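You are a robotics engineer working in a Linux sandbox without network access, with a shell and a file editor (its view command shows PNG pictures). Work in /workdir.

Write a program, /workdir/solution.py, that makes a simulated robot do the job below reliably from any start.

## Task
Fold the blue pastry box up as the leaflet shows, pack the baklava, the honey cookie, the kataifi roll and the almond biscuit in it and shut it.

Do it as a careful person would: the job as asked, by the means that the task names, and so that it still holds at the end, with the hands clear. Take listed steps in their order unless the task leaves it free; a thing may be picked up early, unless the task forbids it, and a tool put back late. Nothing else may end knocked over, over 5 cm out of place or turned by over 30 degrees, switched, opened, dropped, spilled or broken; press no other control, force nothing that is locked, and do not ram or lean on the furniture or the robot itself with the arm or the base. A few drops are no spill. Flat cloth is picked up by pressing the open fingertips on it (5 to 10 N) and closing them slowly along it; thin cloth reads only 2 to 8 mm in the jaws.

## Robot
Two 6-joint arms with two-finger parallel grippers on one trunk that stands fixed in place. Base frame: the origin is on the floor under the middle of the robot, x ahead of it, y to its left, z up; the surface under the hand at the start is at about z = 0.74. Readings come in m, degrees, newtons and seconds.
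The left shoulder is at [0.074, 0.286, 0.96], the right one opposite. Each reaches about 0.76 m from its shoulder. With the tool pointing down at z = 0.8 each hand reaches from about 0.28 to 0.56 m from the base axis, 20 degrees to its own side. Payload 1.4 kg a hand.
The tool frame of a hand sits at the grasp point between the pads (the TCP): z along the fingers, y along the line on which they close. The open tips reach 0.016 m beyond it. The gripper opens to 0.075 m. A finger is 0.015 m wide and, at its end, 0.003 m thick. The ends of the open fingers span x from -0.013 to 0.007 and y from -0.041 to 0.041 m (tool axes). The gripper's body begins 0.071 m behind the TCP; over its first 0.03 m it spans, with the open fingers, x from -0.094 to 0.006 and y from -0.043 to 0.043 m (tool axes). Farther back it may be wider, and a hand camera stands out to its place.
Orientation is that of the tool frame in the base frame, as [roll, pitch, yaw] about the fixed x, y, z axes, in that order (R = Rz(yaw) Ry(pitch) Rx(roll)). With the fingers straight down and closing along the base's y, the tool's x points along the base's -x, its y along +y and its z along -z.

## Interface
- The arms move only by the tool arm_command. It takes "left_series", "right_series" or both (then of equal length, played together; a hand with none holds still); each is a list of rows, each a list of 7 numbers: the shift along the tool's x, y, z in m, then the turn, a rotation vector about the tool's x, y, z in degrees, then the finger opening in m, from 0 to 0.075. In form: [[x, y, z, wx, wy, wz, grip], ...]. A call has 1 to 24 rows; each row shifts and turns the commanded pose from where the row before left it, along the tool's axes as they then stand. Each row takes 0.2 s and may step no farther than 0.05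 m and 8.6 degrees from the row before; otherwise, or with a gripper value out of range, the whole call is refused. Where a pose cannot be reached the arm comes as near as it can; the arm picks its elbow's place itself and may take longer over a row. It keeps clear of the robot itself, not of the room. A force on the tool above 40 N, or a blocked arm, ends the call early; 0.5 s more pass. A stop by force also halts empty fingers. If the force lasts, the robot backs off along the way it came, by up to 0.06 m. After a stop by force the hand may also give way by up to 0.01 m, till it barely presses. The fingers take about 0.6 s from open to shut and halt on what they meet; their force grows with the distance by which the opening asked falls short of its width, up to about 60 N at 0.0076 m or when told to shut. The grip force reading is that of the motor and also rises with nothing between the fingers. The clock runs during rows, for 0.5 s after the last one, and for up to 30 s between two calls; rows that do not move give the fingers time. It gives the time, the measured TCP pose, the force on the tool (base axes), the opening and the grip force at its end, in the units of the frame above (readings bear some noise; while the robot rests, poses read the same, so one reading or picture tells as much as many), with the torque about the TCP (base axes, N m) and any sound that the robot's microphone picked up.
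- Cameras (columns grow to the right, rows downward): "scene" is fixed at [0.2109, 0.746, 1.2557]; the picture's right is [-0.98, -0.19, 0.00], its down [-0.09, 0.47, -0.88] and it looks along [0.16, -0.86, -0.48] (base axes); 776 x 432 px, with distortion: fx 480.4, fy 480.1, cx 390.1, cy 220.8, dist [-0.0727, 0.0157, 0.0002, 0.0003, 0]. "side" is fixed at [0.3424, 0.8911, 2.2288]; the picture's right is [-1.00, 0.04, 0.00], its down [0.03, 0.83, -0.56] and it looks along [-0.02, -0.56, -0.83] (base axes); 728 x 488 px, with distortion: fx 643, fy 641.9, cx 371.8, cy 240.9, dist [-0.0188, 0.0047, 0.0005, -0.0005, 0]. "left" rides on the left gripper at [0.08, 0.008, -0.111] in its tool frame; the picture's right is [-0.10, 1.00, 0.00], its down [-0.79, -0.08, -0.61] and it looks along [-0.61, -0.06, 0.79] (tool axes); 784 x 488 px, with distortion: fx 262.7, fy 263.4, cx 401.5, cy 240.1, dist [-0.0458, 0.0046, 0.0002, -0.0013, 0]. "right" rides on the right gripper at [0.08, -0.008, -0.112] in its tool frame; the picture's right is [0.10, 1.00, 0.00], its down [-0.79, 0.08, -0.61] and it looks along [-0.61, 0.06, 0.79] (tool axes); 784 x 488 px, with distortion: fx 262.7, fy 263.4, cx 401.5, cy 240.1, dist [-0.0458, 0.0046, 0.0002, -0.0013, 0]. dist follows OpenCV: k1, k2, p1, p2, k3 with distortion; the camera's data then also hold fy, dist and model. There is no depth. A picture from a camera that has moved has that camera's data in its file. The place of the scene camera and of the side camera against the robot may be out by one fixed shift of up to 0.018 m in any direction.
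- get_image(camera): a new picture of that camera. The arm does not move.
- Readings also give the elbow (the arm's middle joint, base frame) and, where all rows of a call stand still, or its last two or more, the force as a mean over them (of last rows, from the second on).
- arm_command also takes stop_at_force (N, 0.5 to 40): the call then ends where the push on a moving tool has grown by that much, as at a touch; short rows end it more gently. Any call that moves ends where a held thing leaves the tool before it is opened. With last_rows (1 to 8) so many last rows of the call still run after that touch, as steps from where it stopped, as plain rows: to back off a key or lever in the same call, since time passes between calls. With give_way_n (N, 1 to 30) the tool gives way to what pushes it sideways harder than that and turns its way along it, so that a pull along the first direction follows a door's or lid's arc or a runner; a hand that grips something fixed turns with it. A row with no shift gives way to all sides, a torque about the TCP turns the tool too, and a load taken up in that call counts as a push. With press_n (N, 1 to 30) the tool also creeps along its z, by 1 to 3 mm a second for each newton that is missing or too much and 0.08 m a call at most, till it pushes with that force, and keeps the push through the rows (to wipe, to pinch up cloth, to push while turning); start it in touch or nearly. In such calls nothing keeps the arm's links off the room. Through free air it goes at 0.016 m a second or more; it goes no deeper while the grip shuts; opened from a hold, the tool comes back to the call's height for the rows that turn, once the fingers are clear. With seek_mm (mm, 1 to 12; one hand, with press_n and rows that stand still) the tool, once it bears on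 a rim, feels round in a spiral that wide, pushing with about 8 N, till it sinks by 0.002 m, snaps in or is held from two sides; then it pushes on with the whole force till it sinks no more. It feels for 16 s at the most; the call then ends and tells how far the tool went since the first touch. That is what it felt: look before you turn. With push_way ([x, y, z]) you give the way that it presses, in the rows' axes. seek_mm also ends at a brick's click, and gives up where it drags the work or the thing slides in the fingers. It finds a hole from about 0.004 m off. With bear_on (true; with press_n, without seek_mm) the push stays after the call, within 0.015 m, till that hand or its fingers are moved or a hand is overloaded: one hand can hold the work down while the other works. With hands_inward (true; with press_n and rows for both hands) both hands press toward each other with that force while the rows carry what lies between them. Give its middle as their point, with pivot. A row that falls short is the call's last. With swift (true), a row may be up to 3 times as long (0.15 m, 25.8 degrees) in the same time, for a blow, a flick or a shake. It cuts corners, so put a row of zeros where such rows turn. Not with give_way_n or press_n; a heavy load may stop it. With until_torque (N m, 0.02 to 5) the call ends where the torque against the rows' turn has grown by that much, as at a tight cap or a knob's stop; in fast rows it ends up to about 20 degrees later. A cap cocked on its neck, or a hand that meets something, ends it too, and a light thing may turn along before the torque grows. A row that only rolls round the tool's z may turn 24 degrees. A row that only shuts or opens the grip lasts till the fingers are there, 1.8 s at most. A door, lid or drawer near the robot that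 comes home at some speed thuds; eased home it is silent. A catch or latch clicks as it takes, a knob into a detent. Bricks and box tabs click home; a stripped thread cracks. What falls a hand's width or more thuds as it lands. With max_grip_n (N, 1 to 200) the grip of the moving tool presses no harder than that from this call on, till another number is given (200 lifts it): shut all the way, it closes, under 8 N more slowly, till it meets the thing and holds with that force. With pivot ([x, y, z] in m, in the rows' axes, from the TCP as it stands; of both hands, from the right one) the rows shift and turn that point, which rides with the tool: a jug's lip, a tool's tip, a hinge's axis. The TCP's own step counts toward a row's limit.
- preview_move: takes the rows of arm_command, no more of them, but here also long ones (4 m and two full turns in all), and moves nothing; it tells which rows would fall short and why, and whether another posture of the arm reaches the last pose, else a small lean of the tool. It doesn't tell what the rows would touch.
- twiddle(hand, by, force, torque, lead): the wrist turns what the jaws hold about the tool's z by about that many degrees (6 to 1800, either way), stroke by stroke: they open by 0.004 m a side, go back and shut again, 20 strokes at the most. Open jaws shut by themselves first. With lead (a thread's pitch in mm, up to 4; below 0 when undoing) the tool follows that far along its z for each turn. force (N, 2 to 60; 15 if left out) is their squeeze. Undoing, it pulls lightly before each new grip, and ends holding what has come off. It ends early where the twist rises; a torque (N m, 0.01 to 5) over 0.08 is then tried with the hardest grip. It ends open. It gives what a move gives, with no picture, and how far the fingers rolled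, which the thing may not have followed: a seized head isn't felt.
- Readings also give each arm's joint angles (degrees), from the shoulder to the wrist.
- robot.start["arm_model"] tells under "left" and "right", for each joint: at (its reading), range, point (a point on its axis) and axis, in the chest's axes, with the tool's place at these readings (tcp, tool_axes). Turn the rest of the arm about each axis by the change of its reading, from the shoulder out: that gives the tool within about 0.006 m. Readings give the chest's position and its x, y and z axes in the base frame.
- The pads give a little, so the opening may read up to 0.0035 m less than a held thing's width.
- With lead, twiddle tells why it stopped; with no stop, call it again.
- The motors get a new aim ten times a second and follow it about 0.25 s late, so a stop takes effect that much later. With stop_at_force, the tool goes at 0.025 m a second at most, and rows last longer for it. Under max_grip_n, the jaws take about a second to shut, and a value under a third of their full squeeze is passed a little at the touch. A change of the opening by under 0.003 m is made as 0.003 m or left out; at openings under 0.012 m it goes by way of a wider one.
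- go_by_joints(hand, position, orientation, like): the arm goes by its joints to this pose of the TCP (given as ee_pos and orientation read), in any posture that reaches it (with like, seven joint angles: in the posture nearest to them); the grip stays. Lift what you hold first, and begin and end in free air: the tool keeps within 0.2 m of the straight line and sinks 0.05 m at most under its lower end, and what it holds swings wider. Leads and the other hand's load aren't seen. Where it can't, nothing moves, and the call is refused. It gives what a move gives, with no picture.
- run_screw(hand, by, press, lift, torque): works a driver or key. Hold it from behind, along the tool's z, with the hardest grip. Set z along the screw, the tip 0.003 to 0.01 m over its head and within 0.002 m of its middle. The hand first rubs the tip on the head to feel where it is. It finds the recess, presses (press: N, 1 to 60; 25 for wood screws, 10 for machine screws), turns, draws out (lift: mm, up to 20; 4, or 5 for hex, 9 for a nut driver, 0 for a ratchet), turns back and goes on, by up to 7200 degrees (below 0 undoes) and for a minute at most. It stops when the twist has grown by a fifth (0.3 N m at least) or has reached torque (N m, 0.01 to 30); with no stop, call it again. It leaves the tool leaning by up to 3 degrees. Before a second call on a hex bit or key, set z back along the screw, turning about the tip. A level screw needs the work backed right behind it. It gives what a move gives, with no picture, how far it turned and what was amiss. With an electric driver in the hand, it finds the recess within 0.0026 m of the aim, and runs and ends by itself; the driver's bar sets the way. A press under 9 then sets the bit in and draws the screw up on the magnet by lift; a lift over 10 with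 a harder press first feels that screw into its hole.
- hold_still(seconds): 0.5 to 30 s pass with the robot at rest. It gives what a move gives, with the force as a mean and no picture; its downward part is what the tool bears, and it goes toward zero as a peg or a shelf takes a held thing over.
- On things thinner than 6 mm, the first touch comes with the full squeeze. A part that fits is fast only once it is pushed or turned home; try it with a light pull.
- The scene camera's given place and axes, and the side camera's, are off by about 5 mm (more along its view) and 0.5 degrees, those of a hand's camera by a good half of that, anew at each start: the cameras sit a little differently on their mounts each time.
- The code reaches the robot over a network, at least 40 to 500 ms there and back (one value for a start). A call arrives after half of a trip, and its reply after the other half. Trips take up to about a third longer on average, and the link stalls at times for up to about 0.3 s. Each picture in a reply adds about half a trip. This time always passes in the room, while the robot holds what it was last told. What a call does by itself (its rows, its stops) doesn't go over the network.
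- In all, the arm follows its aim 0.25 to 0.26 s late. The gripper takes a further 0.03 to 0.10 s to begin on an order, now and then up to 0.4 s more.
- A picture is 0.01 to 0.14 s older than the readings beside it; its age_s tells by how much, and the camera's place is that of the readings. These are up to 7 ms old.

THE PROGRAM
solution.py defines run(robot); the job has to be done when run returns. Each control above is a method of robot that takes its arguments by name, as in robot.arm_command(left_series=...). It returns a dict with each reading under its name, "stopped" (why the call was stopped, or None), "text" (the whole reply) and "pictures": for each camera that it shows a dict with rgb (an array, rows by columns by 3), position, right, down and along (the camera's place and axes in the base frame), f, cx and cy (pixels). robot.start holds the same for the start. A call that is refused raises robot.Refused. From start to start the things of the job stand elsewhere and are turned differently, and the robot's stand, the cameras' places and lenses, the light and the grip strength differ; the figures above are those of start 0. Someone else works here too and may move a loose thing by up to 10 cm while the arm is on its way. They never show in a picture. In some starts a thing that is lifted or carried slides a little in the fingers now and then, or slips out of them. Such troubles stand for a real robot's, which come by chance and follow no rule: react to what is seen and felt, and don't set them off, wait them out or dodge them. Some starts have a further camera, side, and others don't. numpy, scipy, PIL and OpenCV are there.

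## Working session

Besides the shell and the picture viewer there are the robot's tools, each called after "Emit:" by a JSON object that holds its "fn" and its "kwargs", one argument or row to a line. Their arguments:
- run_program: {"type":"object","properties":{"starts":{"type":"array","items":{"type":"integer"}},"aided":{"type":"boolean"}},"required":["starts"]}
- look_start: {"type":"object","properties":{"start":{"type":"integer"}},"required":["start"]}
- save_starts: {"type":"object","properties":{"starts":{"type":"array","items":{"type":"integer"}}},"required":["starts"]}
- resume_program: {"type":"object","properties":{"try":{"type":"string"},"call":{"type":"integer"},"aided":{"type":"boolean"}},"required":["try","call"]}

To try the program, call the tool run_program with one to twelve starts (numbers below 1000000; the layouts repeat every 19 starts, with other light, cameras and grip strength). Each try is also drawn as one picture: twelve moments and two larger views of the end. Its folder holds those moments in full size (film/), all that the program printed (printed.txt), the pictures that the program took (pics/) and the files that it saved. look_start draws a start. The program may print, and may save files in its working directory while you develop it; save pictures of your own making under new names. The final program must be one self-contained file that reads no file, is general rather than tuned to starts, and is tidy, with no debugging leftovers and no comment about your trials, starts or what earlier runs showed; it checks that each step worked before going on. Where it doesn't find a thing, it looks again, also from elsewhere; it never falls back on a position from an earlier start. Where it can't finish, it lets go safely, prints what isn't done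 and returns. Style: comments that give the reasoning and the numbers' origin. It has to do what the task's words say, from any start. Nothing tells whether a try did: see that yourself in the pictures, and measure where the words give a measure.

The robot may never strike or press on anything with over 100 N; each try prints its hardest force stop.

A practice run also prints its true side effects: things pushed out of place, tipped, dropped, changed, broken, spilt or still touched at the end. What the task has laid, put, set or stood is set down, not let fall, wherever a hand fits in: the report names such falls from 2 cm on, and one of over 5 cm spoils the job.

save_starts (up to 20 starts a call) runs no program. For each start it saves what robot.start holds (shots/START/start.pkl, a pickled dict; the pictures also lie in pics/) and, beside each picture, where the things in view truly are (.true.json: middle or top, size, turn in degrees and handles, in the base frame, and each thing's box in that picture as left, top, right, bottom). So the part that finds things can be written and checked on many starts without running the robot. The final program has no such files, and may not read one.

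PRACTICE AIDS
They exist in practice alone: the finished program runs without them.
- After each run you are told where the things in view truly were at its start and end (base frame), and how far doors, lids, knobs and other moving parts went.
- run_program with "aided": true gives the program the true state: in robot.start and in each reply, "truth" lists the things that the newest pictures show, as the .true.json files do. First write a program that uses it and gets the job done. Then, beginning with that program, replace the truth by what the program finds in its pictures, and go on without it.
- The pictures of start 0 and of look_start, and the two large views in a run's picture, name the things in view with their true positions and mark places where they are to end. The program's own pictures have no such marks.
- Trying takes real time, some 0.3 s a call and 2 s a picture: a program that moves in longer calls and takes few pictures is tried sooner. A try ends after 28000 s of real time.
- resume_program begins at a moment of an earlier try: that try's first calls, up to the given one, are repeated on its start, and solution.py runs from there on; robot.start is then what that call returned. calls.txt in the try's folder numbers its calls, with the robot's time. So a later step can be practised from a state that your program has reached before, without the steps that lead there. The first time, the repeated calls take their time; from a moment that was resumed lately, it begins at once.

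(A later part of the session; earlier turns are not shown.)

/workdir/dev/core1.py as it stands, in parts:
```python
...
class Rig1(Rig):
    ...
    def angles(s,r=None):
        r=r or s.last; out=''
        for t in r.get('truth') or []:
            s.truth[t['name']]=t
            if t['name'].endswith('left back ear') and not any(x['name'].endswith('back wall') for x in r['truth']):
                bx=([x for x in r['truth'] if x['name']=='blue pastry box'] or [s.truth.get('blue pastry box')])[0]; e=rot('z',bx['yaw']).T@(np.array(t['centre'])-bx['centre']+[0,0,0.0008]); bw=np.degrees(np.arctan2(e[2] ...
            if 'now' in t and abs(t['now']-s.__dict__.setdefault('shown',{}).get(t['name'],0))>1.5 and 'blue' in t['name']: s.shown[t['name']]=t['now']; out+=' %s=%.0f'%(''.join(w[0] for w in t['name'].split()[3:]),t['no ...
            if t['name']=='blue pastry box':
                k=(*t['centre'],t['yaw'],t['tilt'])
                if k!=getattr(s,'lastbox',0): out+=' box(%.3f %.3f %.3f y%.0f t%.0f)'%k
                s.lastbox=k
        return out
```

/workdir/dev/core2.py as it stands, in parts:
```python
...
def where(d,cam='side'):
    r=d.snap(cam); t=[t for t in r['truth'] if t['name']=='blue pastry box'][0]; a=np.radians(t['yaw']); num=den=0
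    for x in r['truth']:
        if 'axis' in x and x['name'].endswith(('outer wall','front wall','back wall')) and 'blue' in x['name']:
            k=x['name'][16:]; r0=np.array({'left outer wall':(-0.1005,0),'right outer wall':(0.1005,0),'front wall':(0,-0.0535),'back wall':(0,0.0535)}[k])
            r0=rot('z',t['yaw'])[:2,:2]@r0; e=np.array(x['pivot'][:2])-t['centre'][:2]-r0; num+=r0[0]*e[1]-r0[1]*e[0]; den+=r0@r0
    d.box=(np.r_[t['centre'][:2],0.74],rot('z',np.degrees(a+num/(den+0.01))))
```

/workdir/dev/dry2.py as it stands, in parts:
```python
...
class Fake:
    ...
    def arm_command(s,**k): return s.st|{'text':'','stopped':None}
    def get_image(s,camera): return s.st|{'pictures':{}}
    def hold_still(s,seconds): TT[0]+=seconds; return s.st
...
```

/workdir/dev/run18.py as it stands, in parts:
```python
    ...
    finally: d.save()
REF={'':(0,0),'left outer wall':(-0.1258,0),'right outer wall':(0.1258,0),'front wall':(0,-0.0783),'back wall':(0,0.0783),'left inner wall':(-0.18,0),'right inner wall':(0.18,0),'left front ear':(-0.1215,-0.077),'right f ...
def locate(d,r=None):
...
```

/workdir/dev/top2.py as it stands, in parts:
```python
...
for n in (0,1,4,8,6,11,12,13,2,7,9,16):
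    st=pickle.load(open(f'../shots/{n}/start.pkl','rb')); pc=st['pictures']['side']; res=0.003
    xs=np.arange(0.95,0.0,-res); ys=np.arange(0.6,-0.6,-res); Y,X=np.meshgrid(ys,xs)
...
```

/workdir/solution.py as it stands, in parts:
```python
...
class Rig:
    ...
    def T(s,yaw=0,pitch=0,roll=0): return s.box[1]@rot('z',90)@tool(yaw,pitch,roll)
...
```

```bash
mkdir -p /workdir/src && cd /workdir/src && cat > p1_arms.py <<'E'
"""Fold the blue pastry box, pack the four pastries in it and shut it.

The arms are soft and their readings are degrees off, so the program first
calibrates both against the flat blank, whose outline is known. From then on
it keeps a jointed model of the carton, fits it to the hand cameras' pictures
after every fold, and repeats a fold that did not take.

Lengths are in m, forces in N and angles in degrees unless a name says rad.
Places on the carton are (u, v, z) from the middle of its floor: u to the right
end, v towards the lid, z up. Moves are written for the right hand and end;
the left hand's are their mirror image.
"""
import re

import cv2
import numpy as np
from scipy import ndimage
from scipy.spatial.transform import Rotation


class Trouble(Exception):
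    """A step did not go as planned."""


# ---------------------------------------------------------------- geometry

U, V, Z = np.eye(3)
DOWN = np.diag([-1.0, 1.0, -1.0])       # fingers down, closing along the base's y


def exp(vector):
    return cv2.Rodrigues(np.asarray(vector, float))[0]


def log(matrix):
    return Rotation.from_matrix(matrix).as_rotvec()


def rot(axis, degrees):
    return exp(np.radians(degrees) * axis)


def cos_sin(degrees):
    return np.cos(np.radians(degrees)), np.sin(np.radians(degrees))


def skew(a):
    return np.array([[0, -a[2], a[1]], [a[2], 0, -a[0]], [-a[1], a[0], 0]])


def wrap(degrees, period=360):
    return (degrees + period / 2) % period - period / 2


def steps(start, end, size):
    """Even steps of at most that size, without the start and with the end."""
    return np.linspace(start, end, max(1, int(abs(end - start) / size + 0.999)) + 1)[1:]


def tool(yaw=0, pitch=0, roll=0):
    """A hand's attitude in the base frame. At yaw 0 its camera is on the robot's
    side; pitch leans it towards its camera and roll towards one finger."""
    return rot(Z, yaw) @ rot(V, -pitch) @ rot(U, roll) @ DOWN


def lean(yaw=0, pitch=0, roll=0):
    """As tool(), in the carton's frame: yaw 0 closes along u, yaw 90 along v."""
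    return rot(Z, 90) @ tool(yaw, pitch, roll)


def face(yaw, roll, pitch):
    """As lean(), but the fingers' flat faces stay parallel to a level crease."""
    return lean(yaw, 0, roll) @ rot(V, -pitch)


# -------------------------------------------------------------------- arms

JOINTS = [0, 1, 3, 4, 5, 6]             # the readings' third joint never moves
LINK_WEIGHTS = 9.81 * np.array([1.24, 0.85, 0.46, 0.35, 0.55])

# How this type of arm gives way, from shoulder to wrist, measured against the
# hand cameras: the motors' stiffness (N m/rad), the bending behind the encoders
# (rad/N m), the gears' play (rad) and the lag by friction (rad).
STIFFNESS = np.array([80, 80, 80, 10, 10, 10.0])
BENDING = np.array([0, 0.002, 0.0015, 0.012, 0.013, 0.01])
PLAY = np.array([0.003, 0.0005, 0.0005, 0.001, 0.001, 0.001])
LAG = np.radians([0.22, 0.7, 0.45, 0.45, 0.38, 0.36])

# The expected size of what calibration finds: joint offsets, the shoulder's
# shift and turn, the camera's shift and turn, further bending, further play.
ARM_SPREAD = np.r_[0.03, 0.04, 0.04, 0.06, 0.05, 0.04, [0.012] * 6, [0.003] * 3,
                   [0.005] * 3, [0.001] * 3, [0.004] * 3, [0.002] * 6]

PAD = (-0.002, 0, 0.007)                # the middle of the fingers' grip, tool axes


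def reading_pose(reply, name):
    turn = Rotation.from_euler('xyz', reply[name + '_orientation'], degrees=True)
    return np.array(reply[name + '_ee_pos']), turn.as_matrix()


def camera_axes(picture):
    a, _, b = np.linalg.svd(np.array([picture[k] for k in ('right', 'down', 'along')]).T)
    return a @ b


class Arm:
    """One arm's kinematics, as read and as calibrated, and what it was last told."""

    def __init__(self, start, side):
        self.side, self.name = side, 'right' if side > 0 else 'left'
        model, chest = start['arm_model'][self.name], np.array(start['chest axes'])
        self.q0 = np.radians(model['at'])[JOINTS]
        self.limits = np.radians(model['range'])[JOINTS]
        self.points = np.array(model['point'])[JOINTS] @ chest + start['chest position']
        axes = np.array(model['axis'])[JOINTS] @ chest
        self.axes = axes / np.linalg.norm(axes, axis=1)[:, None]
        a, _, b = np.linalg.svd((np.array(model['tool_axes']) @ chest).T)
        self.tcp0 = np.array(model['tcp']) @ chest + start['chest position'], a @ b
        p, R = reading_pose(start, self.name)
        picture = start['pictures'][self.name]
        self.mount = R.T @ (picture['position'] - p), R.T @ camera_axes(picture)
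        self.errors = np.zeros(len(ARM_SPREAD))
        self.q, self.heading = None, np.zeros(6)
        self.read(start)
        self.restart(start)

    def chain(self, q):
        """The TCP's pose by the readings, and a point and axis of each joint."""
        R, t, points, axes = np.eye(3), np.zeros(3), [], []
        for point, axis, angle in zip(self.points, self.axes, q - self.q0):
            points.append(R @ point + t)
            axes.append(R @ axis)
            R = R @ exp(axis * angle)
            t = points[-1] - R @ point
        return R @ self.tcp0[0] + t, R @ self.tcp0[1], np.array(points), np.array(axes)

    def jacobian(self, q, at=None):
        p, _, points, axes = self.chain(q)
        return np.vstack([np.cross(axes, (p if at is None else at) - points).T, axes.T])

    def weight_torques(self, q):
        p, R, P, axes = self.chain(q)
        middles = np.vstack([(P[1:4] + P[2:5]) / 2, P[5], p + R @ [-0.04, 0, -0.1]])
        torques = np.zeros(6)
        for j in range(1, 6):
            moment = LINK_WEIGHTS[j - 1:] @ (middles[j - 1:] - P[j])
            torques[j] = axes[j, 1] * moment[0] - axes[j, 0] * moment[1]
        return torques

    def true_pose(self, q, heading):
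        """Where the TCP really is at these readings; heading tells on which side
        of its play each joint lies."""
        e = self.errors
        bent = (BENDING + e[18:24]) * self.weight_torques(q) - (PLAY + e[24:]) * heading
        p, R = self.chain(q + e[:6] + bent)[:2]
        turn = exp(e[9:12])
        return self.points[0] + e[6:9] + turn @ (p - self.points[0]), turn @ R

    def camera(self, q, heading):
        p, R = self.true_pose(q, heading)
        return (p + R @ (self.mount[0] + self.errors[12:15]),
                R @ exp(self.errors[15:18]) @ self.mount[1])

    def camera_slopes(self, q, heading):
        """How the camera's pose changes with each of the calibrated errors."""
        t, R = self.camera(q, heading)[0], self.true_pose(q, heading)[1]
        J = self.jacobian(q + self.errors[:6], t)
        shoulder = np.eye(6)
        shoulder[:3, 3:] = -skew(t - self.points[0])
        return np.hstack([J, shoulder, np.kron(np.eye(2), R), J * self.weight_torques(q), -J * heading])

    def solve(self, p, R, q):
        """The readings near q that truly give this pose, and the degrees left to
        the nearest joint limit (negative if the pose is out of reach)."""
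        for _ in range(30):
            now, turn = self.true_pose(q, self.heading)
            miss = np.r_[p - now, 0.2 * log(R @ turn.T)]
            if np.linalg.norm(miss) < 1e-4:
                return q, np.degrees(min((q - self.limits[:, 0]).min(), (self.limits[:, 1] - q).min()))
            J = self.jacobian(q) * np.r_[1, 1, 1, 0.2, 0.2, 0.2][:, None]
            step = np.linalg.solve(J.T @ J + 1e-5 * np.eye(6), J.T @ miss)
            q = q + step * min(1, 0.4 / abs(step).max())
        return q, -90

    def read(self, reply):
        """The angles come in tenths of a degree; the finer TCP reading refines them."""
        q = np.radians(reply[self.name + '_joint angles'])[JOINTS]
        J, miss = self.jacobian(q)[:3], reply[self.name + '_ee_pos'] - self.chain(q)[0]
        q = q + np.linalg.solve(J.T @ J + np.eye(6) / 36, J.T @ miss)
        if self.q is not None:
            self.heading = np.clip(self.heading + (q - self.q) / 0.004, -1, 1)
        self.q, self.width = q, reply[self.name + '_gripper_width']
        self.squeeze = reply[self.name + '_gripper_force']
        self.force = np.array(reply[self.name + '_contact_force'])

    def restart(self, reply):
        """Go on from the measured pose, as the robot itself does after a stop."""
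        self.told, self.aim, self.lead = reading_pose(reply, self.name), self.q, np.zeros(6)
        self.way = Way(self, *self.true_pose(self.q, self.heading),
                       np.clip(self.width, 0, 0.075), spot=(0, 0, 0))

    def order(self, way, q):
        """The pose to ask for: beyond the aim by the joints' lag, and by as much as
        the arm gives way under the force that it is to exert."""
        self.lead = np.clip(self.lead + 8 * (q - self.aim), -LAG, LAG)
        self.aim, self.way = q, way
        torques = self.jacobian(q).T @ np.r_[way.force, np.cross(way.turn @ way.offset(), way.force)]
        return self.chain(q + self.lead + torques * (1 / STIFFNESS + BENDING))[:2]

    def miss(self):
        """From where the hand should be to where it is."""
        p, R = self.true_pose(self.q, self.heading)
        return p + R @ self.way.offset() - self.way.point


class Way:
    """A waypoint: a spot of the hand is at a point and pushes there with a force.

    The spot is on the inner face of finger -1 or +1, or midway between them (0);
    unless given, it is at the fingers' lowest corner. The way there takes at
    least so many rows."""

    def __init__(self, arm, point, turn, gap, finger=0, force=(0, 0, 0), spot=None, rows=1):
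        self.arm, self.turn, self.gap, self.finger = arm, turn, gap, finger
        self.point, self.force = np.array(point, float), np.array(force, float)
        self.spot, self.rows = spot, rows

    def but(self, **changes):
        return Way(**{**vars(self), **changes})

    def offset(self):
        spot = self.spot
        if spot is None:        # the tip is 9 mm wide, with corners of 2 mm radius
            down = -self.turn[2] * [1, 0, 1]
            down /= np.linalg.norm(down)
            spot = [0.0015 + np.clip(0.02 * down[0], -0.003, 0.003), 0, 0.014] + 0.002 * down
        return spot + self.finger * self.gap / 2 * V

    def tcp(self):
        return self.point - self.turn @ self.offset()

    def after(self, last):
        """The rows that lead here: at most 45 mm, 8 degrees and 4 N each."""
        start = last.tcp() + last.turn @ last.but(finger=self.finger, spot=self.spot).offset()
        turn, shift, push = log(self.turn @ last.turn.T), self.point - start, self.force - last.force
        sizes = [np.linalg.norm(a) / b for a, b in (
            (shift, 0.045), (self.tcp() - last.tcp(), 0.045), (turn, np.radians(8)), (push, 4))]
        count = max(self.rows, int(max(sizes) + 0.9999))
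        return [self.but(point=start + shift * t, turn=exp(turn * t) @ last.turn, rows=1,
                         gap=last.gap + (self.gap - last.gap) * t, force=last.force + push * t)
                for t in np.arange(1, count + 1) / count]


def trace(arm, ways):
    """The rows through these waypoints, their joint angles, and the least margin."""
    rows, angles, q, least = [], [], arm.aim, 180
    for way in ways:
        for row in way.after(rows[-1] if rows else arm.way):
            q, margin = arm.solve(row.tcp(), row.turn, q)
            if margin < 0:
                return rows, angles, margin
            rows.append(row)
            angles.append(q)
            least = min(least, margin)
    return rows, angles, least


class Rig:
    """Moves both arms along waypoints and takes pictures."""

    def __init__(self, robot):
        self.robot, self.clicks, self.grip_limit = robot, 0, {}
        self.arms = {side: Arm(robot.start, side) for side in (1, -1)}

    def take(self, reply):
        self.reply = reply
        for arm in self.arms.values():
            arm.read(reply)
        self.clicks += ''.join(re.findall('heard:.*', reply['text'])).count('click')

    def wait(self, seconds):
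        self.take(self.robot.hold_still(seconds=seconds))

    def move(self, *ways, **options):
        """Each hand goes through its own of these waypoints, both at the same time."""
        paths = {}
        for arm in self.arms.values():
            own = [way for way in ways if way.arm is arm]
            if own:
                rows, angles, margin = trace(arm, own)
                if margin < 1.2:        # the robot itself keeps 1 degree off its limits
                    raise Trouble('the %s arm cannot reach' % arm.name)
                paths[arm] = list(zip(rows, angles))
        count, done = max(map(len, paths.values())), 0
        while done < count:
            done += self.play(paths, done, count, options)

    def play(self, paths, first, count, options):
        """Sends one call's worth of the paths and tells how many waypoints it did."""
        series, index = {arm: [] for arm in paths}, []
        for i in range(first, count):
            if len(index) > 18:         # leaves room to split the next row up
                break
            shifts = {}
            for arm, path in paths.items():
                (p0, R0), gap = arm.told, arm.way.gap
                p, R = arm.told = arm.order(*path[min(i, len(path) - 1)])
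                shifts[arm] = R0.T @ (p - p0), log(R0.T @ R), gap
            parts = 1 + int(max(max(np.linalg.norm(shift) / 0.049, np.linalg.norm(turn) / np.radians(8.5))
                                for shift, turn, _ in shifts.values()))
            for j in range(parts):
                index.append(i)
                for arm, (shift, turn, gap) in shifts.items():
                    gap = np.clip(gap + (arm.way.gap - gap) * (j + 1) / parts, 0, 0.075)
                    series[arm].append(np.r_[exp(-turn * j / parts) @ shift / parts,
                                             np.degrees(turn) / parts, gap].tolist())
        self.take(self.robot.arm_command(**{arm.name + '_series': rows for arm, rows in series.items()},
                                         **options))
        if self.reply['stopped']:
            return self.resume(paths, index) - first
        if 'out of reach' in self.reply['text']:
            raise Trouble('an arm fell short')
        return index[-1] + 1 - first

    def resume(self, paths, index):
        """After a stop both hands are slack. If it only came because a flap slid out
        of the fingers, both take up their aims again and the move goes on."""
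        for arm in self.arms.values():
            paths.setdefault(arm, [(arm.way, arm.aim)])
            arm.restart(self.reply)
        row = re.search(r'stopped in row (\d+).*left the tool', self.reply['text'])
        if not row:
            raise Trouble('a move was stopped')
        return index[int(row.group(1)) - 1]
E
cat > p2_carton.py <<'E'


# ------------------------------------------------------------------ carton

HALF_CARD = 0.0008                      # the board is 1.6 mm thick


def end_panel(name, side):
    return '%s %s' % ('right' if side > 0 else 'left', name)


def list_panels():
    """For each panel its parent, a point and the direction of its crease, and its
    outline in the flat blank, as measured in rectified pictures of it."""
    def whole(half):
        return half + [(-u, v) for u, v in half[::-1]]

    panels = {
        'floor': (None, (0, 0), U, whole([(0.1005, -0.0535), (0.1005, 0.0535)])),
        'front': ('floor', (0, -0.0535), -U, whole([(0.0983, -0.0535), (0.0983, -0.1031)])),
        'back': ('floor', (0, 0.0535), U, whole([(0.0983, 0.0535), (0.0983, 0.1034)])),
        'lid': ('back', (0, 0.1034), U, whole([(0.0925, 0.1034), (0.0925, 0.2079)])),
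        'tuck': ('lid', (0, 0.2079), U, whole([(0.088, 0.2079), (0.0876, 0.2348), (0.082, 0.2458),
                                               (0.0709, 0.2522)]))}
    ear = [(0.0983, 0.0555), (0.1473, 0.058), (0.1473, 0.086), (0.1223, 0.1002), (0.0983, 0.1016)]
    ends = {
        'outer': ('floor', [(0.1005, -0.0535), (0.1508, -0.0535), (0.1508, 0.0535), (0.1005, 0.0535)]),
        'top': ('outer', [(0.1508, -0.052), (0.1556, -0.052), (0.1556, 0.052), (0.1508, 0.052)]),
        'inner': ('top', [(0.1556, -0.0513), (0.2041, -0.048), (0.2041, 0.048), (0.1556, 0.0513)]),
        'front ear': ('front', [(u, -v) for u, v in ear]),
        'back ear': ('back', ear),
        'wing': ('lid', [(0.0925, 0.1055), (0.1008, 0.1073), (0.1115, 0.1148), (0.1212, 0.1268),
                         (0.1339, 0.1509), (0.1337, 0.1888), (0.0925, 0.2034)])}
    for side in (1, -1):
        for name, (parent, outline) in ends.items():
            panels[end_panel(name, side)] = (parent if parent in panels else end_panel(parent, side),
                                             (side * outline[0][0], 0), -side * V,
                                             [(side * u, v) for u, v in outline])
    return panels


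PANELS = list_panels()
NAMES = list(PANELS)
OUTLINES = [np.c_[outline, np.zeros(len(outline))] for *_, outline in PANELS.values()]


def edge_samples():
    """Points every 5 mm along all panels' edges, the edges' directions and panels."""
    points, along, owner = [], [], []
    for i, outline in enumerate(OUTLINES):
        for a, b in zip(outline, np.roll(outline, -1, 0)):
            length = np.linalg.norm(b - a)
            count = int(length / 0.005)
            for t in (np.arange(count) + 0.5) / max(count, 1):
                points.append(a + (b - a) * t)
                along.append((b - a) / length)
                owner.append(i)
    return np.array(points), np.array(along), np.array(owner)


def carried_by():
    """Row i marks the creases that move panel i."""
    moved = np.eye(len(NAMES), dtype=bool)
    for i, (parent, *_) in enumerate(PANELS.values()):
        if parent:
            moved[i] |= moved[NAMES.index(parent)]
    return moved


EDGE_POINTS, EDGE_ALONG, EDGE_OWNER = edge_samples()
CARRIED = carried_by()


class Carton:
    """The carton's place on the table and the angle of each crease."""

    def __init__(self, place, yaw, angles=None):
        self.place, self.yaw = np.array(place, float), yaw
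        self.angles = dict(angles or dict.fromkeys(NAMES, 0.0))

    def copy(self):
        return Carton(self.place, self.yaw, self.angles)

    @property
    def axes(self):
        """Yaw 0 has the lid pointing away from the robot."""
        return rot(Z, self.yaw - 90)

    def frames(self):
        """The shift and turn that take each panel from the flat blank to its place."""
        frames = {None: (self.place + HALF_CARD * Z, self.axes)}
        for name, (parent, (u, v), axis, _) in PANELS.items():
            (p, R), hinge = frames[parent], np.array([u, v, 0])
            turned = R @ rot(axis, self.angles[name])
            frames[name] = p + (R - turned) @ hinge, turned
        return [frames[name] for name in NAMES]

    def corners(self):
        return [p + outline @ R.T for (p, R), outline in zip(self.frames(), OUTLINES)]


# ---------------------------------------------------------------- pictures

class View:
    """A hand camera's picture, freed of distortion and sorted by colour."""

    def __init__(self, robot, arm):
        picture = robot.get_image(camera=arm.name)['pictures'][arm.name]
        self.arm, self.q, self.heading = arm, arm.q, arm.heading
        self.lens = np.array([[picture['f'], 0, picture['cx']], [0, picture['fy'], picture['cy']], [0, 0, 1]])
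        self.rgb = cv2.undistort(picture['rgb'], self.lens, np.array(picture['dist'], float))
        self.locate()

    def locate(self):
        self.place, self.axes = self.arm.camera(self.q, self.heading)

    def project(self, points):
        inside = (points - self.place) @ self.axes
        return inside[..., :2] / np.maximum(inside[..., 2:], 0.01) @ self.lens[:2, :2] + self.lens[:2, 2]

    def colours(self):
        """Per pixel: how blue it is (the card reads about +0.2, wood -0.3 and grey
        things -0.1), its brightness against the wood's, and red less blue."""
        rgb = cv2.GaussianBlur(self.rgb.astype(np.float32), (0, 0), 0.7)
        total, warmth = rgb.sum(2), rgb[..., 0] - rgb[..., 2]
        blue = -warmth / (total + 30)
        wood = total[blue < -0.18]
        return np.dstack([blue, total / (np.median(wood) if wood.size > 1000 else 300), warmth])


def is_card(colours):
    return colours[..., 0] > 0.03


def is_background(colours):
    """Wood, or anything light; the hands are dark grey and may hide the card."""
    return (colours[..., 0] < -0.17) | ((colours[..., 0] < 0) & (colours[..., 1] > 0.6))


def sample(image, pixels):
    pixels = pixels.astype(np.float32)
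    return cv2.remap(image, pixels[..., 0], pixels[..., 1], cv2.INTER_LINEAR)


def silhouette(carton, view, shrink=1):
    mask = np.zeros(view.rgb[::shrink, ::shrink].shape[:2], np.uint8)
    for corners in carton.corners():
        pixels = np.clip(view.project(corners) / shrink, -4000, 4000)
        cv2.fillConvexPoly(mask, np.round(pixels * 8).astype(np.int32), 1, shift=3)
    return mask


class Fit:
    """Fits the carton's outline to the border between blue and background.

    The unknowns are the carton's x, y and yaw, its crease angles, and each
    camera's own error; each has a prior of the given spread."""

    def __init__(self, carton, views, shift, yaw, angles, camera=(0.0007, 0.15)):
        self.carton, self.views = carton.copy(), views
        self.colours = [view.colours() for view in views]
        self.evidence = [(is_card(c) * 1.0 - is_background(c))[::4, ::4] for c in self.colours]
        self.spread = np.r_[shift, shift, np.radians(yaw), np.radians([angles[n] for n in NAMES[1:]]),
                            np.tile(np.repeat([camera[0], np.radians(camera[1])], 3), len(views))]
        self.moved = np.zeros(len(self.spread))

    def apply(self, step):
        self.moved = self.moved + step
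        self.carton.place[:2] += step[:2]
        self.carton.yaw += np.degrees(step[2])
        for name, change in zip(NAMES[1:], step[3:]):
            self.carton.angles[name] += np.degrees(change)
        for view, change in zip(self.views, step[len(NAMES) + 2:].reshape(-1, 6)):
            view.place, view.axes = view.place + change[:3], exp(change[3:]) @ view.axes

    def overlap(self):
        """Blue pixels less background pixels within the outline, at quarter size."""
        return sum(float((silhouette(self.carton, view, 4) * evidence).sum())
                   for view, evidence in zip(self.views, self.evidence))

    def scan(self, unknown, changes):
        """Tries these changes of one unknown and keeps the one that overlaps best."""
        unit, scores = np.eye(len(self.spread))[unknown], []
        for change in changes:
            self.apply(unit * change)
            scores.append(self.overlap() - 8 * min(abs(self.moved[unknown] / self.spread[unknown]), 3))
            self.apply(-unit * change)
        self.apply(unit * changes[np.argmax(scores)])

    def outline(self, index):
        """The outline's points in a view, their outward normals, and how far they
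        move along these with each unknown."""
        view, frames = self.views[index], self.carton.frames()
        shifts, turns = (np.array(part)[EDGE_OWNER] for part in zip(*frames))
        points = shifts + np.einsum('nij,nj->ni', turns, EDGE_POINTS)
        # Cut edges show the brown flutes, so the blue ends with the near face.
        normal = turns[:, :, 2]
        points += HALF_CARD * normal * np.sign(((view.place - points) * normal).sum(1))[:, None]
        pixels = view.project(points)
        along = view.project(points + 1e-3 * np.einsum('nij,nj->ni', turns, EDGE_ALONG)) - pixels
        out = along[:, ::-1] * [1, -1] / (np.linalg.norm(along, axis=1)[:, None] + 1e-9)
        mask = silhouette(self.carton, view).astype(np.float32)
        cover = sample(mask, pixels[:, None] + out[:, None] * np.array([[-7], [-3], [3], [7]]))
        out *= np.where(cover[:, 2] > cover[:, 1], -1, 1)[:, None]
        inside = (points - view.place) @ view.axes
        keep = ((abs(cover[:, 1] - cover[:, 2]) > 0.9) & (abs(cover[:, 0] - cover[:, 3]) > 0.9)
                & (inside[:, 2] > 0.03) & (abs(pixels / mask.shape[::-1] - 0.5) < 0.485).all(1))
        points, pixels, out, inside = points[keep], pixels[keep], out[keep], inside[keep]
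        scaled = out @ view.lens[:2, :2] / inside[:, 2:]
        pull = np.c_[scaled, -(scaled * inside[:, :2]).sum(1) / inside[:, 2]] @ view.axes.T
        slopes = np.zeros((len(points), len(self.spread)))
        slopes[:, :2] = pull[:, :2]
        slopes[:, 2] = np.cross(points - self.carton.place, pull)[:, 2]
        for i, ((p, R), (_, (u, v), axis, _)) in enumerate(zip(frames, PANELS.values())):
            if i:
                moment = np.cross(points - p - R @ [u, v, 0], pull) @ (R @ axis)
                slopes[:, i + 2] = moment * CARRIED[EDGE_OWNER[keep], i]
        first = len(NAMES) + 2 + 6 * index
        slopes[:, first:first + 6] = -np.c_[pull, np.cross(points - view.place, pull)]
        return pixels, out, slopes

    def borders(self, index, pixels, out, reach):
        """How far out from each point the nearest true border lies (NaN if none)."""
        offsets = np.arange(-int(reach.max()) - 3, int(reach.max()) + 3.1, 0.5)
        line = sample(self.colours[index], pixels[:, None] + out[:, None] * offsets[:, None])
        distance = abs(offsets[6:-6]) / reach[:, None]
        rise = (line[:, 7:-5, 2] - line[:, 5:-7, 2]) * (1 - 0.4 * distance)
        rise *= is_card(line[:, :-12]) & is_background(line[:, 12:]) & (distance <= 1)
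        best = rise.argmax(1)
        ramp = line[np.arange(len(best))[:, None], best[:, None] + np.arange(13), 2]
        low, high = ramp[:, :2].mean(1)[:, None], ramp[:, -2:].mean(1)[:, None]
        found = offsets[best] - 0.25 + 0.5 * np.clip((high - ramp) / np.maximum(high - low, 1), 0, 1).sum(1)
        return np.where(rise.max(1) > 4, found, np.nan)

    def refine(self, shares=(1, 0.7, 0.45, 0.3, 0.15, 0.07, 0, 0)):
        """Each round searches a smaller share of the prior's range (3 to 45 pixels)."""
        prior = np.diag(self.spread ** -2.0)
        for share in shares:
            rows = [np.zeros((0, len(self.spread) + 2))]
            for index in range(len(self.views)):
                pixels, out, slopes = self.outline(index)
                if len(pixels):
                    reach = np.clip(2.5 * share * np.linalg.norm(slopes * self.spread, axis=1), 3, 45)
                    rows.append(np.c_[self.borders(index, pixels, out, reach), reach, slopes])
            rows = np.vstack(rows)
            rows = rows[np.isfinite(rows[:, 0])]
            found, scale, slopes = rows[:, 0], rows[:, 1] / 4, rows[:, 2:]
            step = np.zeros(len(self.spread))
            for _ in range(4):          # neighbours share their errors: count four as one
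                weights = 0.25 / (scale ** 2 + (found - slopes @ step) ** 2)
                self.information = slopes.T @ (slopes * weights[:, None])
                step = np.linalg.solve(self.information + prior, slopes.T @ (weights * found) - prior @ self.moved)
            self.apply(step)
        self.matches = int((abs(found - slopes @ step) < 1.2).sum())
        self.doubt = np.sqrt(np.diag(np.linalg.inv(self.information + prior)))
        return self

    def misfit(self):
        """The share of the outline's area that is plainly background, or that is
        blue just outside it."""
        wrong = area = 0
        for view, evidence in zip(self.views, self.evidence):
            mask = silhouette(self.carton, view, 4)
            core, rim, ring = (f(mask, np.ones((n, n))) > 0 for f, n in
                               ((cv2.erode, 3), (cv2.dilate, 3), (cv2.dilate, 9)))
            wrong += (core & (evidence < 0)).sum() + (ring & ~rim & (evidence > 0)).sum()
            area += (core & (evidence != 0)).sum()
        return (wrong + 1) / (area + 1)
E
ls ../runs/075_start18/pics | wc -l; head -c 600 ../runs/075_start18/pics/222_side.json; head -3 ../runs/075_start18/calls.txt; python3 -c "
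import json;t=json.load(open('/workdir/shots/3/pics/000_side.true.json'))['things']
for x in t[:7]: print(x)"
```

```text
20
{"position": [0.6967, 0.4849, 1.6091], "right": [-0.8491, 0.5282, 0.0], "down": [0.4247, 0.6828, -0.5945], "along": [-0.314, -0.5048, -0.8041], "f": 487.6, "cx": 371.8, "cy": 240.9, "fy": 486.7, "dist": [-0.0188, 0.0047, 0.0005, -0.0005, 0], "model": "radial", "age_s": 0.018}1 5.2 s arm_command
2 10.7 s arm_command
3 11.4 s arm_command
{'name': 'blue pastry box', 'centre': [0.409, 0.01, 0.741], 'size': [0.201, 0.107, 0.002], 'yaw': -125.0, 'tilt': 0, 'foot_top_z': [0.74, 0.742], 'box': [363, 212, 413, 277]}
{'name': 'baklava', 'centre': [0.655, 0.378, 0.759], 'size': [0.054, 0.032, 0.028], 'yaw': 178.0, 'tilt': 0, 'foot_top_z': [0.745, 0.773], 'box': [380, 417, 417, 453]}
{'name': 'blue pastry box inside', 'top': [0.413, 0.007, 0.742], 'size': [0.162, 0.081], 'yaw': -125.0}
{'name': 'honey cookie', 'centre': [0.647, 0.303, 0.759], 'size': [0.054, 0.032, 0.028], 'yaw': 171.0, 'tilt': 0, 'foot_top_z': [0.745, 0.773], 'box': [358, 381, 394, 410]}
{'name': 'kataifi roll', 'centre': [0.51, -0.361, 0.759], 'size': [0.054, 0.032, 0.028], 'yaw': 81.0, 'tilt': 0, 'foot_top_z': [0.745, 0.773], 'box': [266, 161, 283, 180]}
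{'name': 'almond biscuit', 'centre': [0.434, -0.355, 0.759], 'size': [0.054, 0.032, 0.028], 'yaw': 88.0, 'tilt': 0, 'foot_top_z': [0.745, 0.773], 'box': [292, 154, 309, 170]}
{'name': 'blue pastry box right inner wall', 'centre': [0.305, -0.137, 0.741], 'handles': [[0.295, -0.151, 0.741]], 'moves': 'turns', 'axis': [-0.81, 0.58, 0.0], 'pivot': [0.319, -0.117, 0.741], 'now': 0.0, 'shut_open': [90.0, 0.0], 'box': [367, 184, 407, 198]}
```

```bash
cd /workdir/src && cat > p3_survey.py <<'E'


# ------------------------------------------------- calibration and the table

CELL = 0.005                            # of the table's map
GRID = np.stack(np.meshgrid(np.arange(0, 0.9, CELL), np.arange(-0.7, 0.7, CELL), indexing='ij'), -1)


def on_table(view, image, height):
    """An image's values at the map's cells, and which cells the view covers."""
    points = np.dstack([GRID, np.full(GRID.shape[:2], height)])
    pixels = view.project(points)
    covered = (abs(pixels / image.shape[1::-1] - 0.5) < 0.49).all(2) & ((points - view.place) @ view.axes[:, 2] > 0.03)
    return sample(image, pixels), covered


def paint(polygons, origin, shape):
    """A map of this shape with the polygons filled in."""
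    mask = np.zeros(shape, np.uint8)
    for corners in polygons:
        cells = (corners[:, :2] - origin)[:, ::-1] / CELL
        cv2.fillConvexPoly(mask, np.round(cells * 8).astype(np.int32), 1, shift=3)
    return mask


def find_blank(views, height):
    """Slides and turns the blank's outline over the blue seen on the table."""
    votes = np.zeros(GRID.shape[:2], np.float32)
    for view in views:
        colours, covered = on_table(view, view.colours(), height)
        votes += covered * (is_card(colours) * 1.0 - is_background(colours))
    best, half = (0, None), 54
    for yaw in range(-180, 180, 5):
        shape = paint(Carton((0, 0, 0), yaw).corners(), -half * CELL, (2 * half + 1,) * 2)
        scores = cv2.matchTemplate(np.pad(np.clip(votes / 2, -1, 1), half), shape.astype(np.float32), cv2.TM_CCORR)
        cell = np.unravel_index(scores.argmax(), scores.shape)
        if scores.max() / shape.sum() > max(best[0], 0.35):
            best = scores.max() / shape.sum(), Carton([*GRID[cell], height], yaw)
    return best[1]


class Calibration:
    """Finds both arms' errors from pictures of the flat blank.

    Each picture gives its camera's pose against the blank. The errors, the
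    table's height and the blank's places are then solved for together."""

    def __init__(self, arms):
        self.arms, self.height = arms, 0.74
        self.cartons, self.sights = [], []

    def add(self, carton, views, camera):
        """Takes in views of the blank at one place; camera is how far off (m and
        degrees) they may be so far. Returns the views that did not fit."""
        if carton not in self.cartons:
            self.cartons.append(carton)
        failed = []
        for view in views:
            view.locate()
            fit = Fit(carton, [view], 0.4 * camera[0], 0.4 * camera[1], dict.fromkeys(NAMES, 0.2), camera)
            for unknown, size in 2 * list(enumerate([camera[0], camera[0], np.radians(camera[1])])):
                fit.scan(unknown, np.linspace(-2, 2, 13) * size)
            fit.moved[:] = 0
            fit.refine()
            if fit.matches < 70 or fit.misfit() > 0.04:
                failed.append(view)
                continue
            # The model of the arm leaves about 0.4 mm and 0.12 degrees unexplained.
            noise = np.linalg.inv(fit.information[-6:, -6:] + np.eye(6)) + np.diag(np.repeat([4e-4, 2e-3], 3) ** 2)
            self.sights.append((view, carton, fit.carton.axes.T @ (view.place - fit.carton.place),
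                                fit.carton.axes.T @ view.axes, np.linalg.inv(np.linalg.cholesky(noise))))
        self.solve()
        return failed

    def solve(self):
        count = len(ARM_SPREAD)
        prior = np.r_[ARM_SPREAD, ARM_SPREAD, 0.01, np.ones(3 * len(self.cartons))] ** -2.0
        for patience in (1e4, 300, 40, 15, 15):
            now = np.r_[self.arms[1].errors, self.arms[-1].errors, self.height - 0.74, np.zeros(3 * len(self.cartons))]
            matrix, vector = np.diag(prior), -prior * now
            for view, carton, place, axes, whiten in self.sights:
                view.locate()
                miss = whiten @ np.r_[carton.place + carton.axes @ place - view.place,
                                      log(carton.axes @ axes @ view.axes.T)]
                slopes = np.zeros((6, len(prior)))
                first, own = count * (view.arm.side < 0), 2 * count + 1 + 3 * self.cartons.index(carton)
                slopes[:, first:first + count] = view.arm.camera_slopes(view.q, view.heading)
                slopes[:3, [own, own + 1, 2 * count]] = -np.eye(3)
                slopes[:, own + 2] = -np.r_[np.cross(Z, carton.axes @ place), Z]
                slopes, weight = whiten @ slopes, 1 / (1 + miss @ miss / patience)
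                matrix, vector = matrix + weight * slopes.T @ slopes, vector + weight * slopes.T @ miss
            step = np.linalg.solve(matrix, vector)
            self.arms[1].errors += step[:count]
            self.arms[-1].errors += step[count:2 * count]
            self.height += step[2 * count]
            for carton, (x, y, yaw) in zip(self.cartons, step[2 * count + 1:].reshape(-1, 3)):
                carton.place = np.r_[carton.place[:2] + [x, y], self.height]
                carton.yaw += np.degrees(yaw)
        for view, *_ in self.sights:
            view.locate()
        for arm in self.arms.values():
            arm.way = Way(arm, *arm.true_pose(arm.aim, arm.heading), arm.way.gap, spot=(0, 0, 0))

    def count(self, arm):
        return sum(view.arm is arm for view, *_ in self.sights)
E
cat > dbg.py <<'E'


# ======================================================= development only
import pickle, time, traceback, os, glob
np.set_printoptions(precision=4, suppress=True, linewidth=200)
LOG = open('log.txt', 'w')
def say(*a): print(*a, file=LOG, flush=True)
class Spy:
    """records every reply (pictures stay in pics/) and keeps the newest truth"""
    def __init__(s, robot, n=0):
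        s.r, s.start, s.n, s.rec, s.truth, s.Refused = robot, robot.start, n, [], {}, getattr(robot, 'Refused', Exception)
        s.note('start', robot.start); s.clock = 0
    def note(s, name, r):
        s.fresh = set()
        for t in r.get('truth') or []: s.truth[t['name']] = t; s.fresh.add(t['name'])
        s.clock = r.get('clock', getattr(s, 'clock', 0))
        s.rec.append((name, {k: ({c: {a: b for a, b in p.items() if a != 'rgb'} for c, p in v.items()} if k == 'pictures' else v) for k, v in r.items()}))
    def __getattr__(s, name):
        if name.startswith('__'): raise AttributeError(name)
        def call(**k):
            r = getattr(s.r, name)(**k); s.n += 1; s.note(name, r); return r
        return call
    def save(s): pickle.dump(s.rec, open('rec.pkl', 'wb'))
def true_carton(spy):
    t = spy.truth.get('blue pastry box')
    if not t: return None
    a = np.radians(t['yaw']); num = den = 0; ang = dict.fromkeys(NAMES, 0.0)
    for n, x in spy.truth.items():
        if 'now' in x and n.startswith('blue pastry box '):
            k = n[16:]; ang[k.replace('lid wing', 'wing').replace('wall top', 'top').replace(' wall', '').replace(' flap', '')] = x['now']
            r0 = {'left outer wall': (-0.1005, 0), 'right outer wall': (0.1005, 0), 'front wall': (0, -0.0535), 'back wall': (0, 0.0535)}.get(k)
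            if r0 and n in spy.fresh:
                r0 = rot(Z, t['yaw'])[:2, :2] @ r0; e = np.array(x['pivot'][:2]) - t['centre'][:2] - r0; num += r0[0] * e[1] - r0[1] * e[0]; den += r0 @ r0
    return Carton([*t['centre'][:2], 0.74], wrap(np.degrees(a + num / (den + 0.01)) + 90), ang)
E
cat > x1.py <<'E'
OVER=[((0.33,0.14,0.97),(0,0,0)),((0.36,0.14,0.93),(60,12,0)),((0.42,0.20,0.94),(25,25,-20)),((0.42,0.34,0.93),(0,12,0)),((0.34,0.22,0.95),(-35,0,10))]
NEAR=[((0.33,0.12,0.85),lean(45,10,0)),((0.40,0.13,0.81),lean(0,5,5)),((0.39,0.14,0.81),lean(0,25,25)),((0.43,0.11,0.83),lean(0,40,0)),((0.41,0.12,0.83),lean(20,10,-20)),((0.39,0.10,0.82),lean(90,35,0)),((0.42,0.10,0.85),face(90,-35,35)),((0.43,0.11,0.87),face(90,15,35))]
def base_way(arm,p,R,g=0.075,y0=0):
    M=np.diag([1.,arm.side,1]); return Way(arm,np.array([p[0],y0-arm.side*p[1],p[2]]),M@R@M,g)
def run(robot):
    spy=Spy(robot); rig=Rig(spy); A=list(rig.arms.values())
    try:
        views=[]; t0=time.process_time()
        for p,ypr in OVER:
            rig.move(*[base_way(a,p,tool(*ypr)) for a in A]); views+=[View(spy,a) for a in A]
        near=[]
        for p,R in NEAR:
            rig.move(*[base_way(a,p,rot(Z,-90)@R) for a in A]); near+=[View(spy,a) for a in A]
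        cal=Calibration(rig.arms); c=find_blank(views,0.74); T=true_carton(spy); say('found',c.place,c.yaw,'true',T.place,T.yaw,time.process_time()-t0)
        f=cal.add(c,views,(0.02,4)); say('over',len(f),c.place,c.yaw,time.process_time()-t0)
        f=cal.add(c,f+near,(0.006,1.2)); say('near',len(f),c.place,c.yaw,time.process_time()-t0)
        rig.move(*[base_way(a,(0.38,0.2,0.9),tool(20,25,0)) for a in A])
        for i,names in enumerate((('almond biscuit','baklava'),('kataifi roll','honey cookie'))):
            ws=[]
            for a,n in zip(A,names):
                t=spy.truth[n]; yaw=wrap(t['yaw']-a.side*20,180)+a.side*20
                ws.append(Way(a,[*t['centre'][:2],0.83],tool(yaw,38,0),0.06,spot=PAD) if i else Way(a,[t['centre'][0]+0.04,t['centre'][1],0.89],tool(0,38,0),0.075))
            rig.move(*ws); [View(spy,a) for a in A]
    except Exception: say(traceback.format_exc())
    finally: spy.save()
E
cat > mk.sh <<'E'
#!/bin/bash
cd /workdir/src; cat p[0-9]_*.py "$@" > ../solution.py; python3 -m py_compile ../solution.py
E
chmod +x mk.sh; ./mk.sh dbg.py x1.py; cat > t0.py <<'E'
import os,sys,importlib.util; os.makedirs('/tmp/dry',exist_ok=True); os.chdir('/tmp/dry')
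exec(open('/workdir/solution.py').read())
st=pickle.load(open('/workdir/shots/18/start.pkl','rb'))
class R: start=st
for run_,n in(('003_start18',18),('003_start5',5)):
    R.start=pickle.load(open('/workdir/shots/%d/start.pkl'%n,'rb')); rig=Rig(R); views=[]
    for tag,h,r,l in pickle.load(open(f'/workdir/runs/{run_}/log.pkl','rb')):
        if tag=='move':
            for a in rig.arms.values(): a.read(r)
            continue
        R.get_image=lambda camera:r; views.append(View(R,rig.arms[1 if h=='right' else -1]))
    t0=time.process_time(); c=find_blank(views[::4],0.74); print(c.place,c.yaw,time.process_time()-t0); cal=Calibration(rig.arms)
    f=cal.add(c,views[::4],(0.02,4)); print(len(f),len(views[::4]),c.place,c.yaw,time.process_time()-t0)
    f=cal.add(c,[v for i,v in enumerate(views) if i%4]+f,(0.006,1.2)); print(len(f),c.place,c.yaw,time.process_time()-t0)
    E=np.array([np.r_[(c.place+c.axes@p-v.place)*1e3,np.degrees(log(c.axes@a@v.axes.T))] for v,c,p,a,w in cal.sights]); print(np.median(abs(E),0),abs(E).max(0))
    for a in rig.arms.values(): print(np.round(a.errors*1e3,1))
print(np.round(pickle.load(open('/workdir/dev/par18.pkl','rb'))['right']*1e3,1))
for a in rig.arms.values(): print([trace(a,[base_way(a,p,tool(*y)) for p,y in OVER]+[base_way(a,p,rot(Z,-90)@y) for p,y in NEAR[:i]])[2] for i in range(9)])
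E
python3 t0.py
```

```text
[ 0.39 -0.04  0.74] -10 0.286389091
0 11 [ 0.4153 -0.053   0.7419] -8.921706095881522 1.1072240910000002
0 [ 0.4179 -0.053   0.7414] -8.643145146158417 3.5641842319999997
[0.4096 0.587  0.2813 0.0887 0.0676 0.0779] [ 6.9442  8.2056 13.3109  2.0375  1.91    0.3819]
[-13.3 -16.6  -0.4  -8.1  18.5 -31.6   3.6   0.4  -3.4   0.2 -10.   -2.1  -1.4   2.5  -2.7   0.6  -3.5  -0.8   0.   -0.3  -0.2  -1.1   2.3   0.   -1.2   0.4  -0.4  -1.2  -0.6  -1.1]
[  6.4  -3.2  -6.8 -80.6 -33.1  22.3  -3.6  -0.4   1.4   7.3 -13.6  -1.   -5.2   2.3   0.6  -0.2   1.2  -1.6   0.   -0.6  -0.6  -4.2  -0.5   0.   -0.9   0.4   0.2  -0.4   0.5  -0.4]
[ 0.39 -0.06  0.74] 15 0.25485947600000003
0 11 [ 0.3956 -0.07    0.7433] 15.563302250035964 1.101126957
0 [ 0.3948 -0.0682  0.741 ] 15.902209628712585 3.570256077
[0.2834 0.4533 0.3107 0.0643 0.0592 0.0646] [6.0727 5.3592 8.8832 2.5289 2.7884 0.3641]
[-16.3  -4.2   1.9  54.4 -30.8   8.1   9.   -1.8  -3.8  -9.8 -18.4  -2.6   1.    3.5  -1.4  -3.9  -9.6  -1.    0.   -0.5  -0.2   0.4  -0.    0.   -1.    0.6  -0.3  -0.5   0.2  -0.9]
[  8.9   5.8  -1.6 -46.1  -4.4  17.2  -9.    1.8   2.4   2.  -10.3  -1.4   0.7   1.6  -1.1  -2.4   0.2  -0.6   0.   -1.7  -0.4  -5.5   1.1  -0.   -0.6  -0.3  -2.5  -3.2  -0.7  -0.1]
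[ 11.2 -20.3  -3.4  -6.1  17.9 -31.    0.4   0.4  -4.7  -4.3  -3.2   1.8  -0.8   2.2  -2.8   1.   -3.   -1.2  -0.   -0.7   0.   -1.9  -0.1   0.1  -0.7   0.5  -0.2  -1.5  -0.7  -0.5]
[np.float64(7.899545660141184), np.float64(7.899545660141184), np.float64(7.899545660141184), np.float64(7.899545660141184), np.float64(7.899545660141184), np.float64(7.899545660141184), np.float64(7.899545660141184), np.float64(7.899545660141184), np.float64(7.899545660141184)]
[np.float64(5.6553818840228045), np.float64(5.6553818840228045), np.float64(5.6553818840228045), np.float64(5.6553818840228045), np.float64(5.6553818840228045), np.float64(5.6553818840228045), np.float64(5.6553818840228045), np.float64(5.6553818840228045), np.float64(5.6553818840228045)]
```

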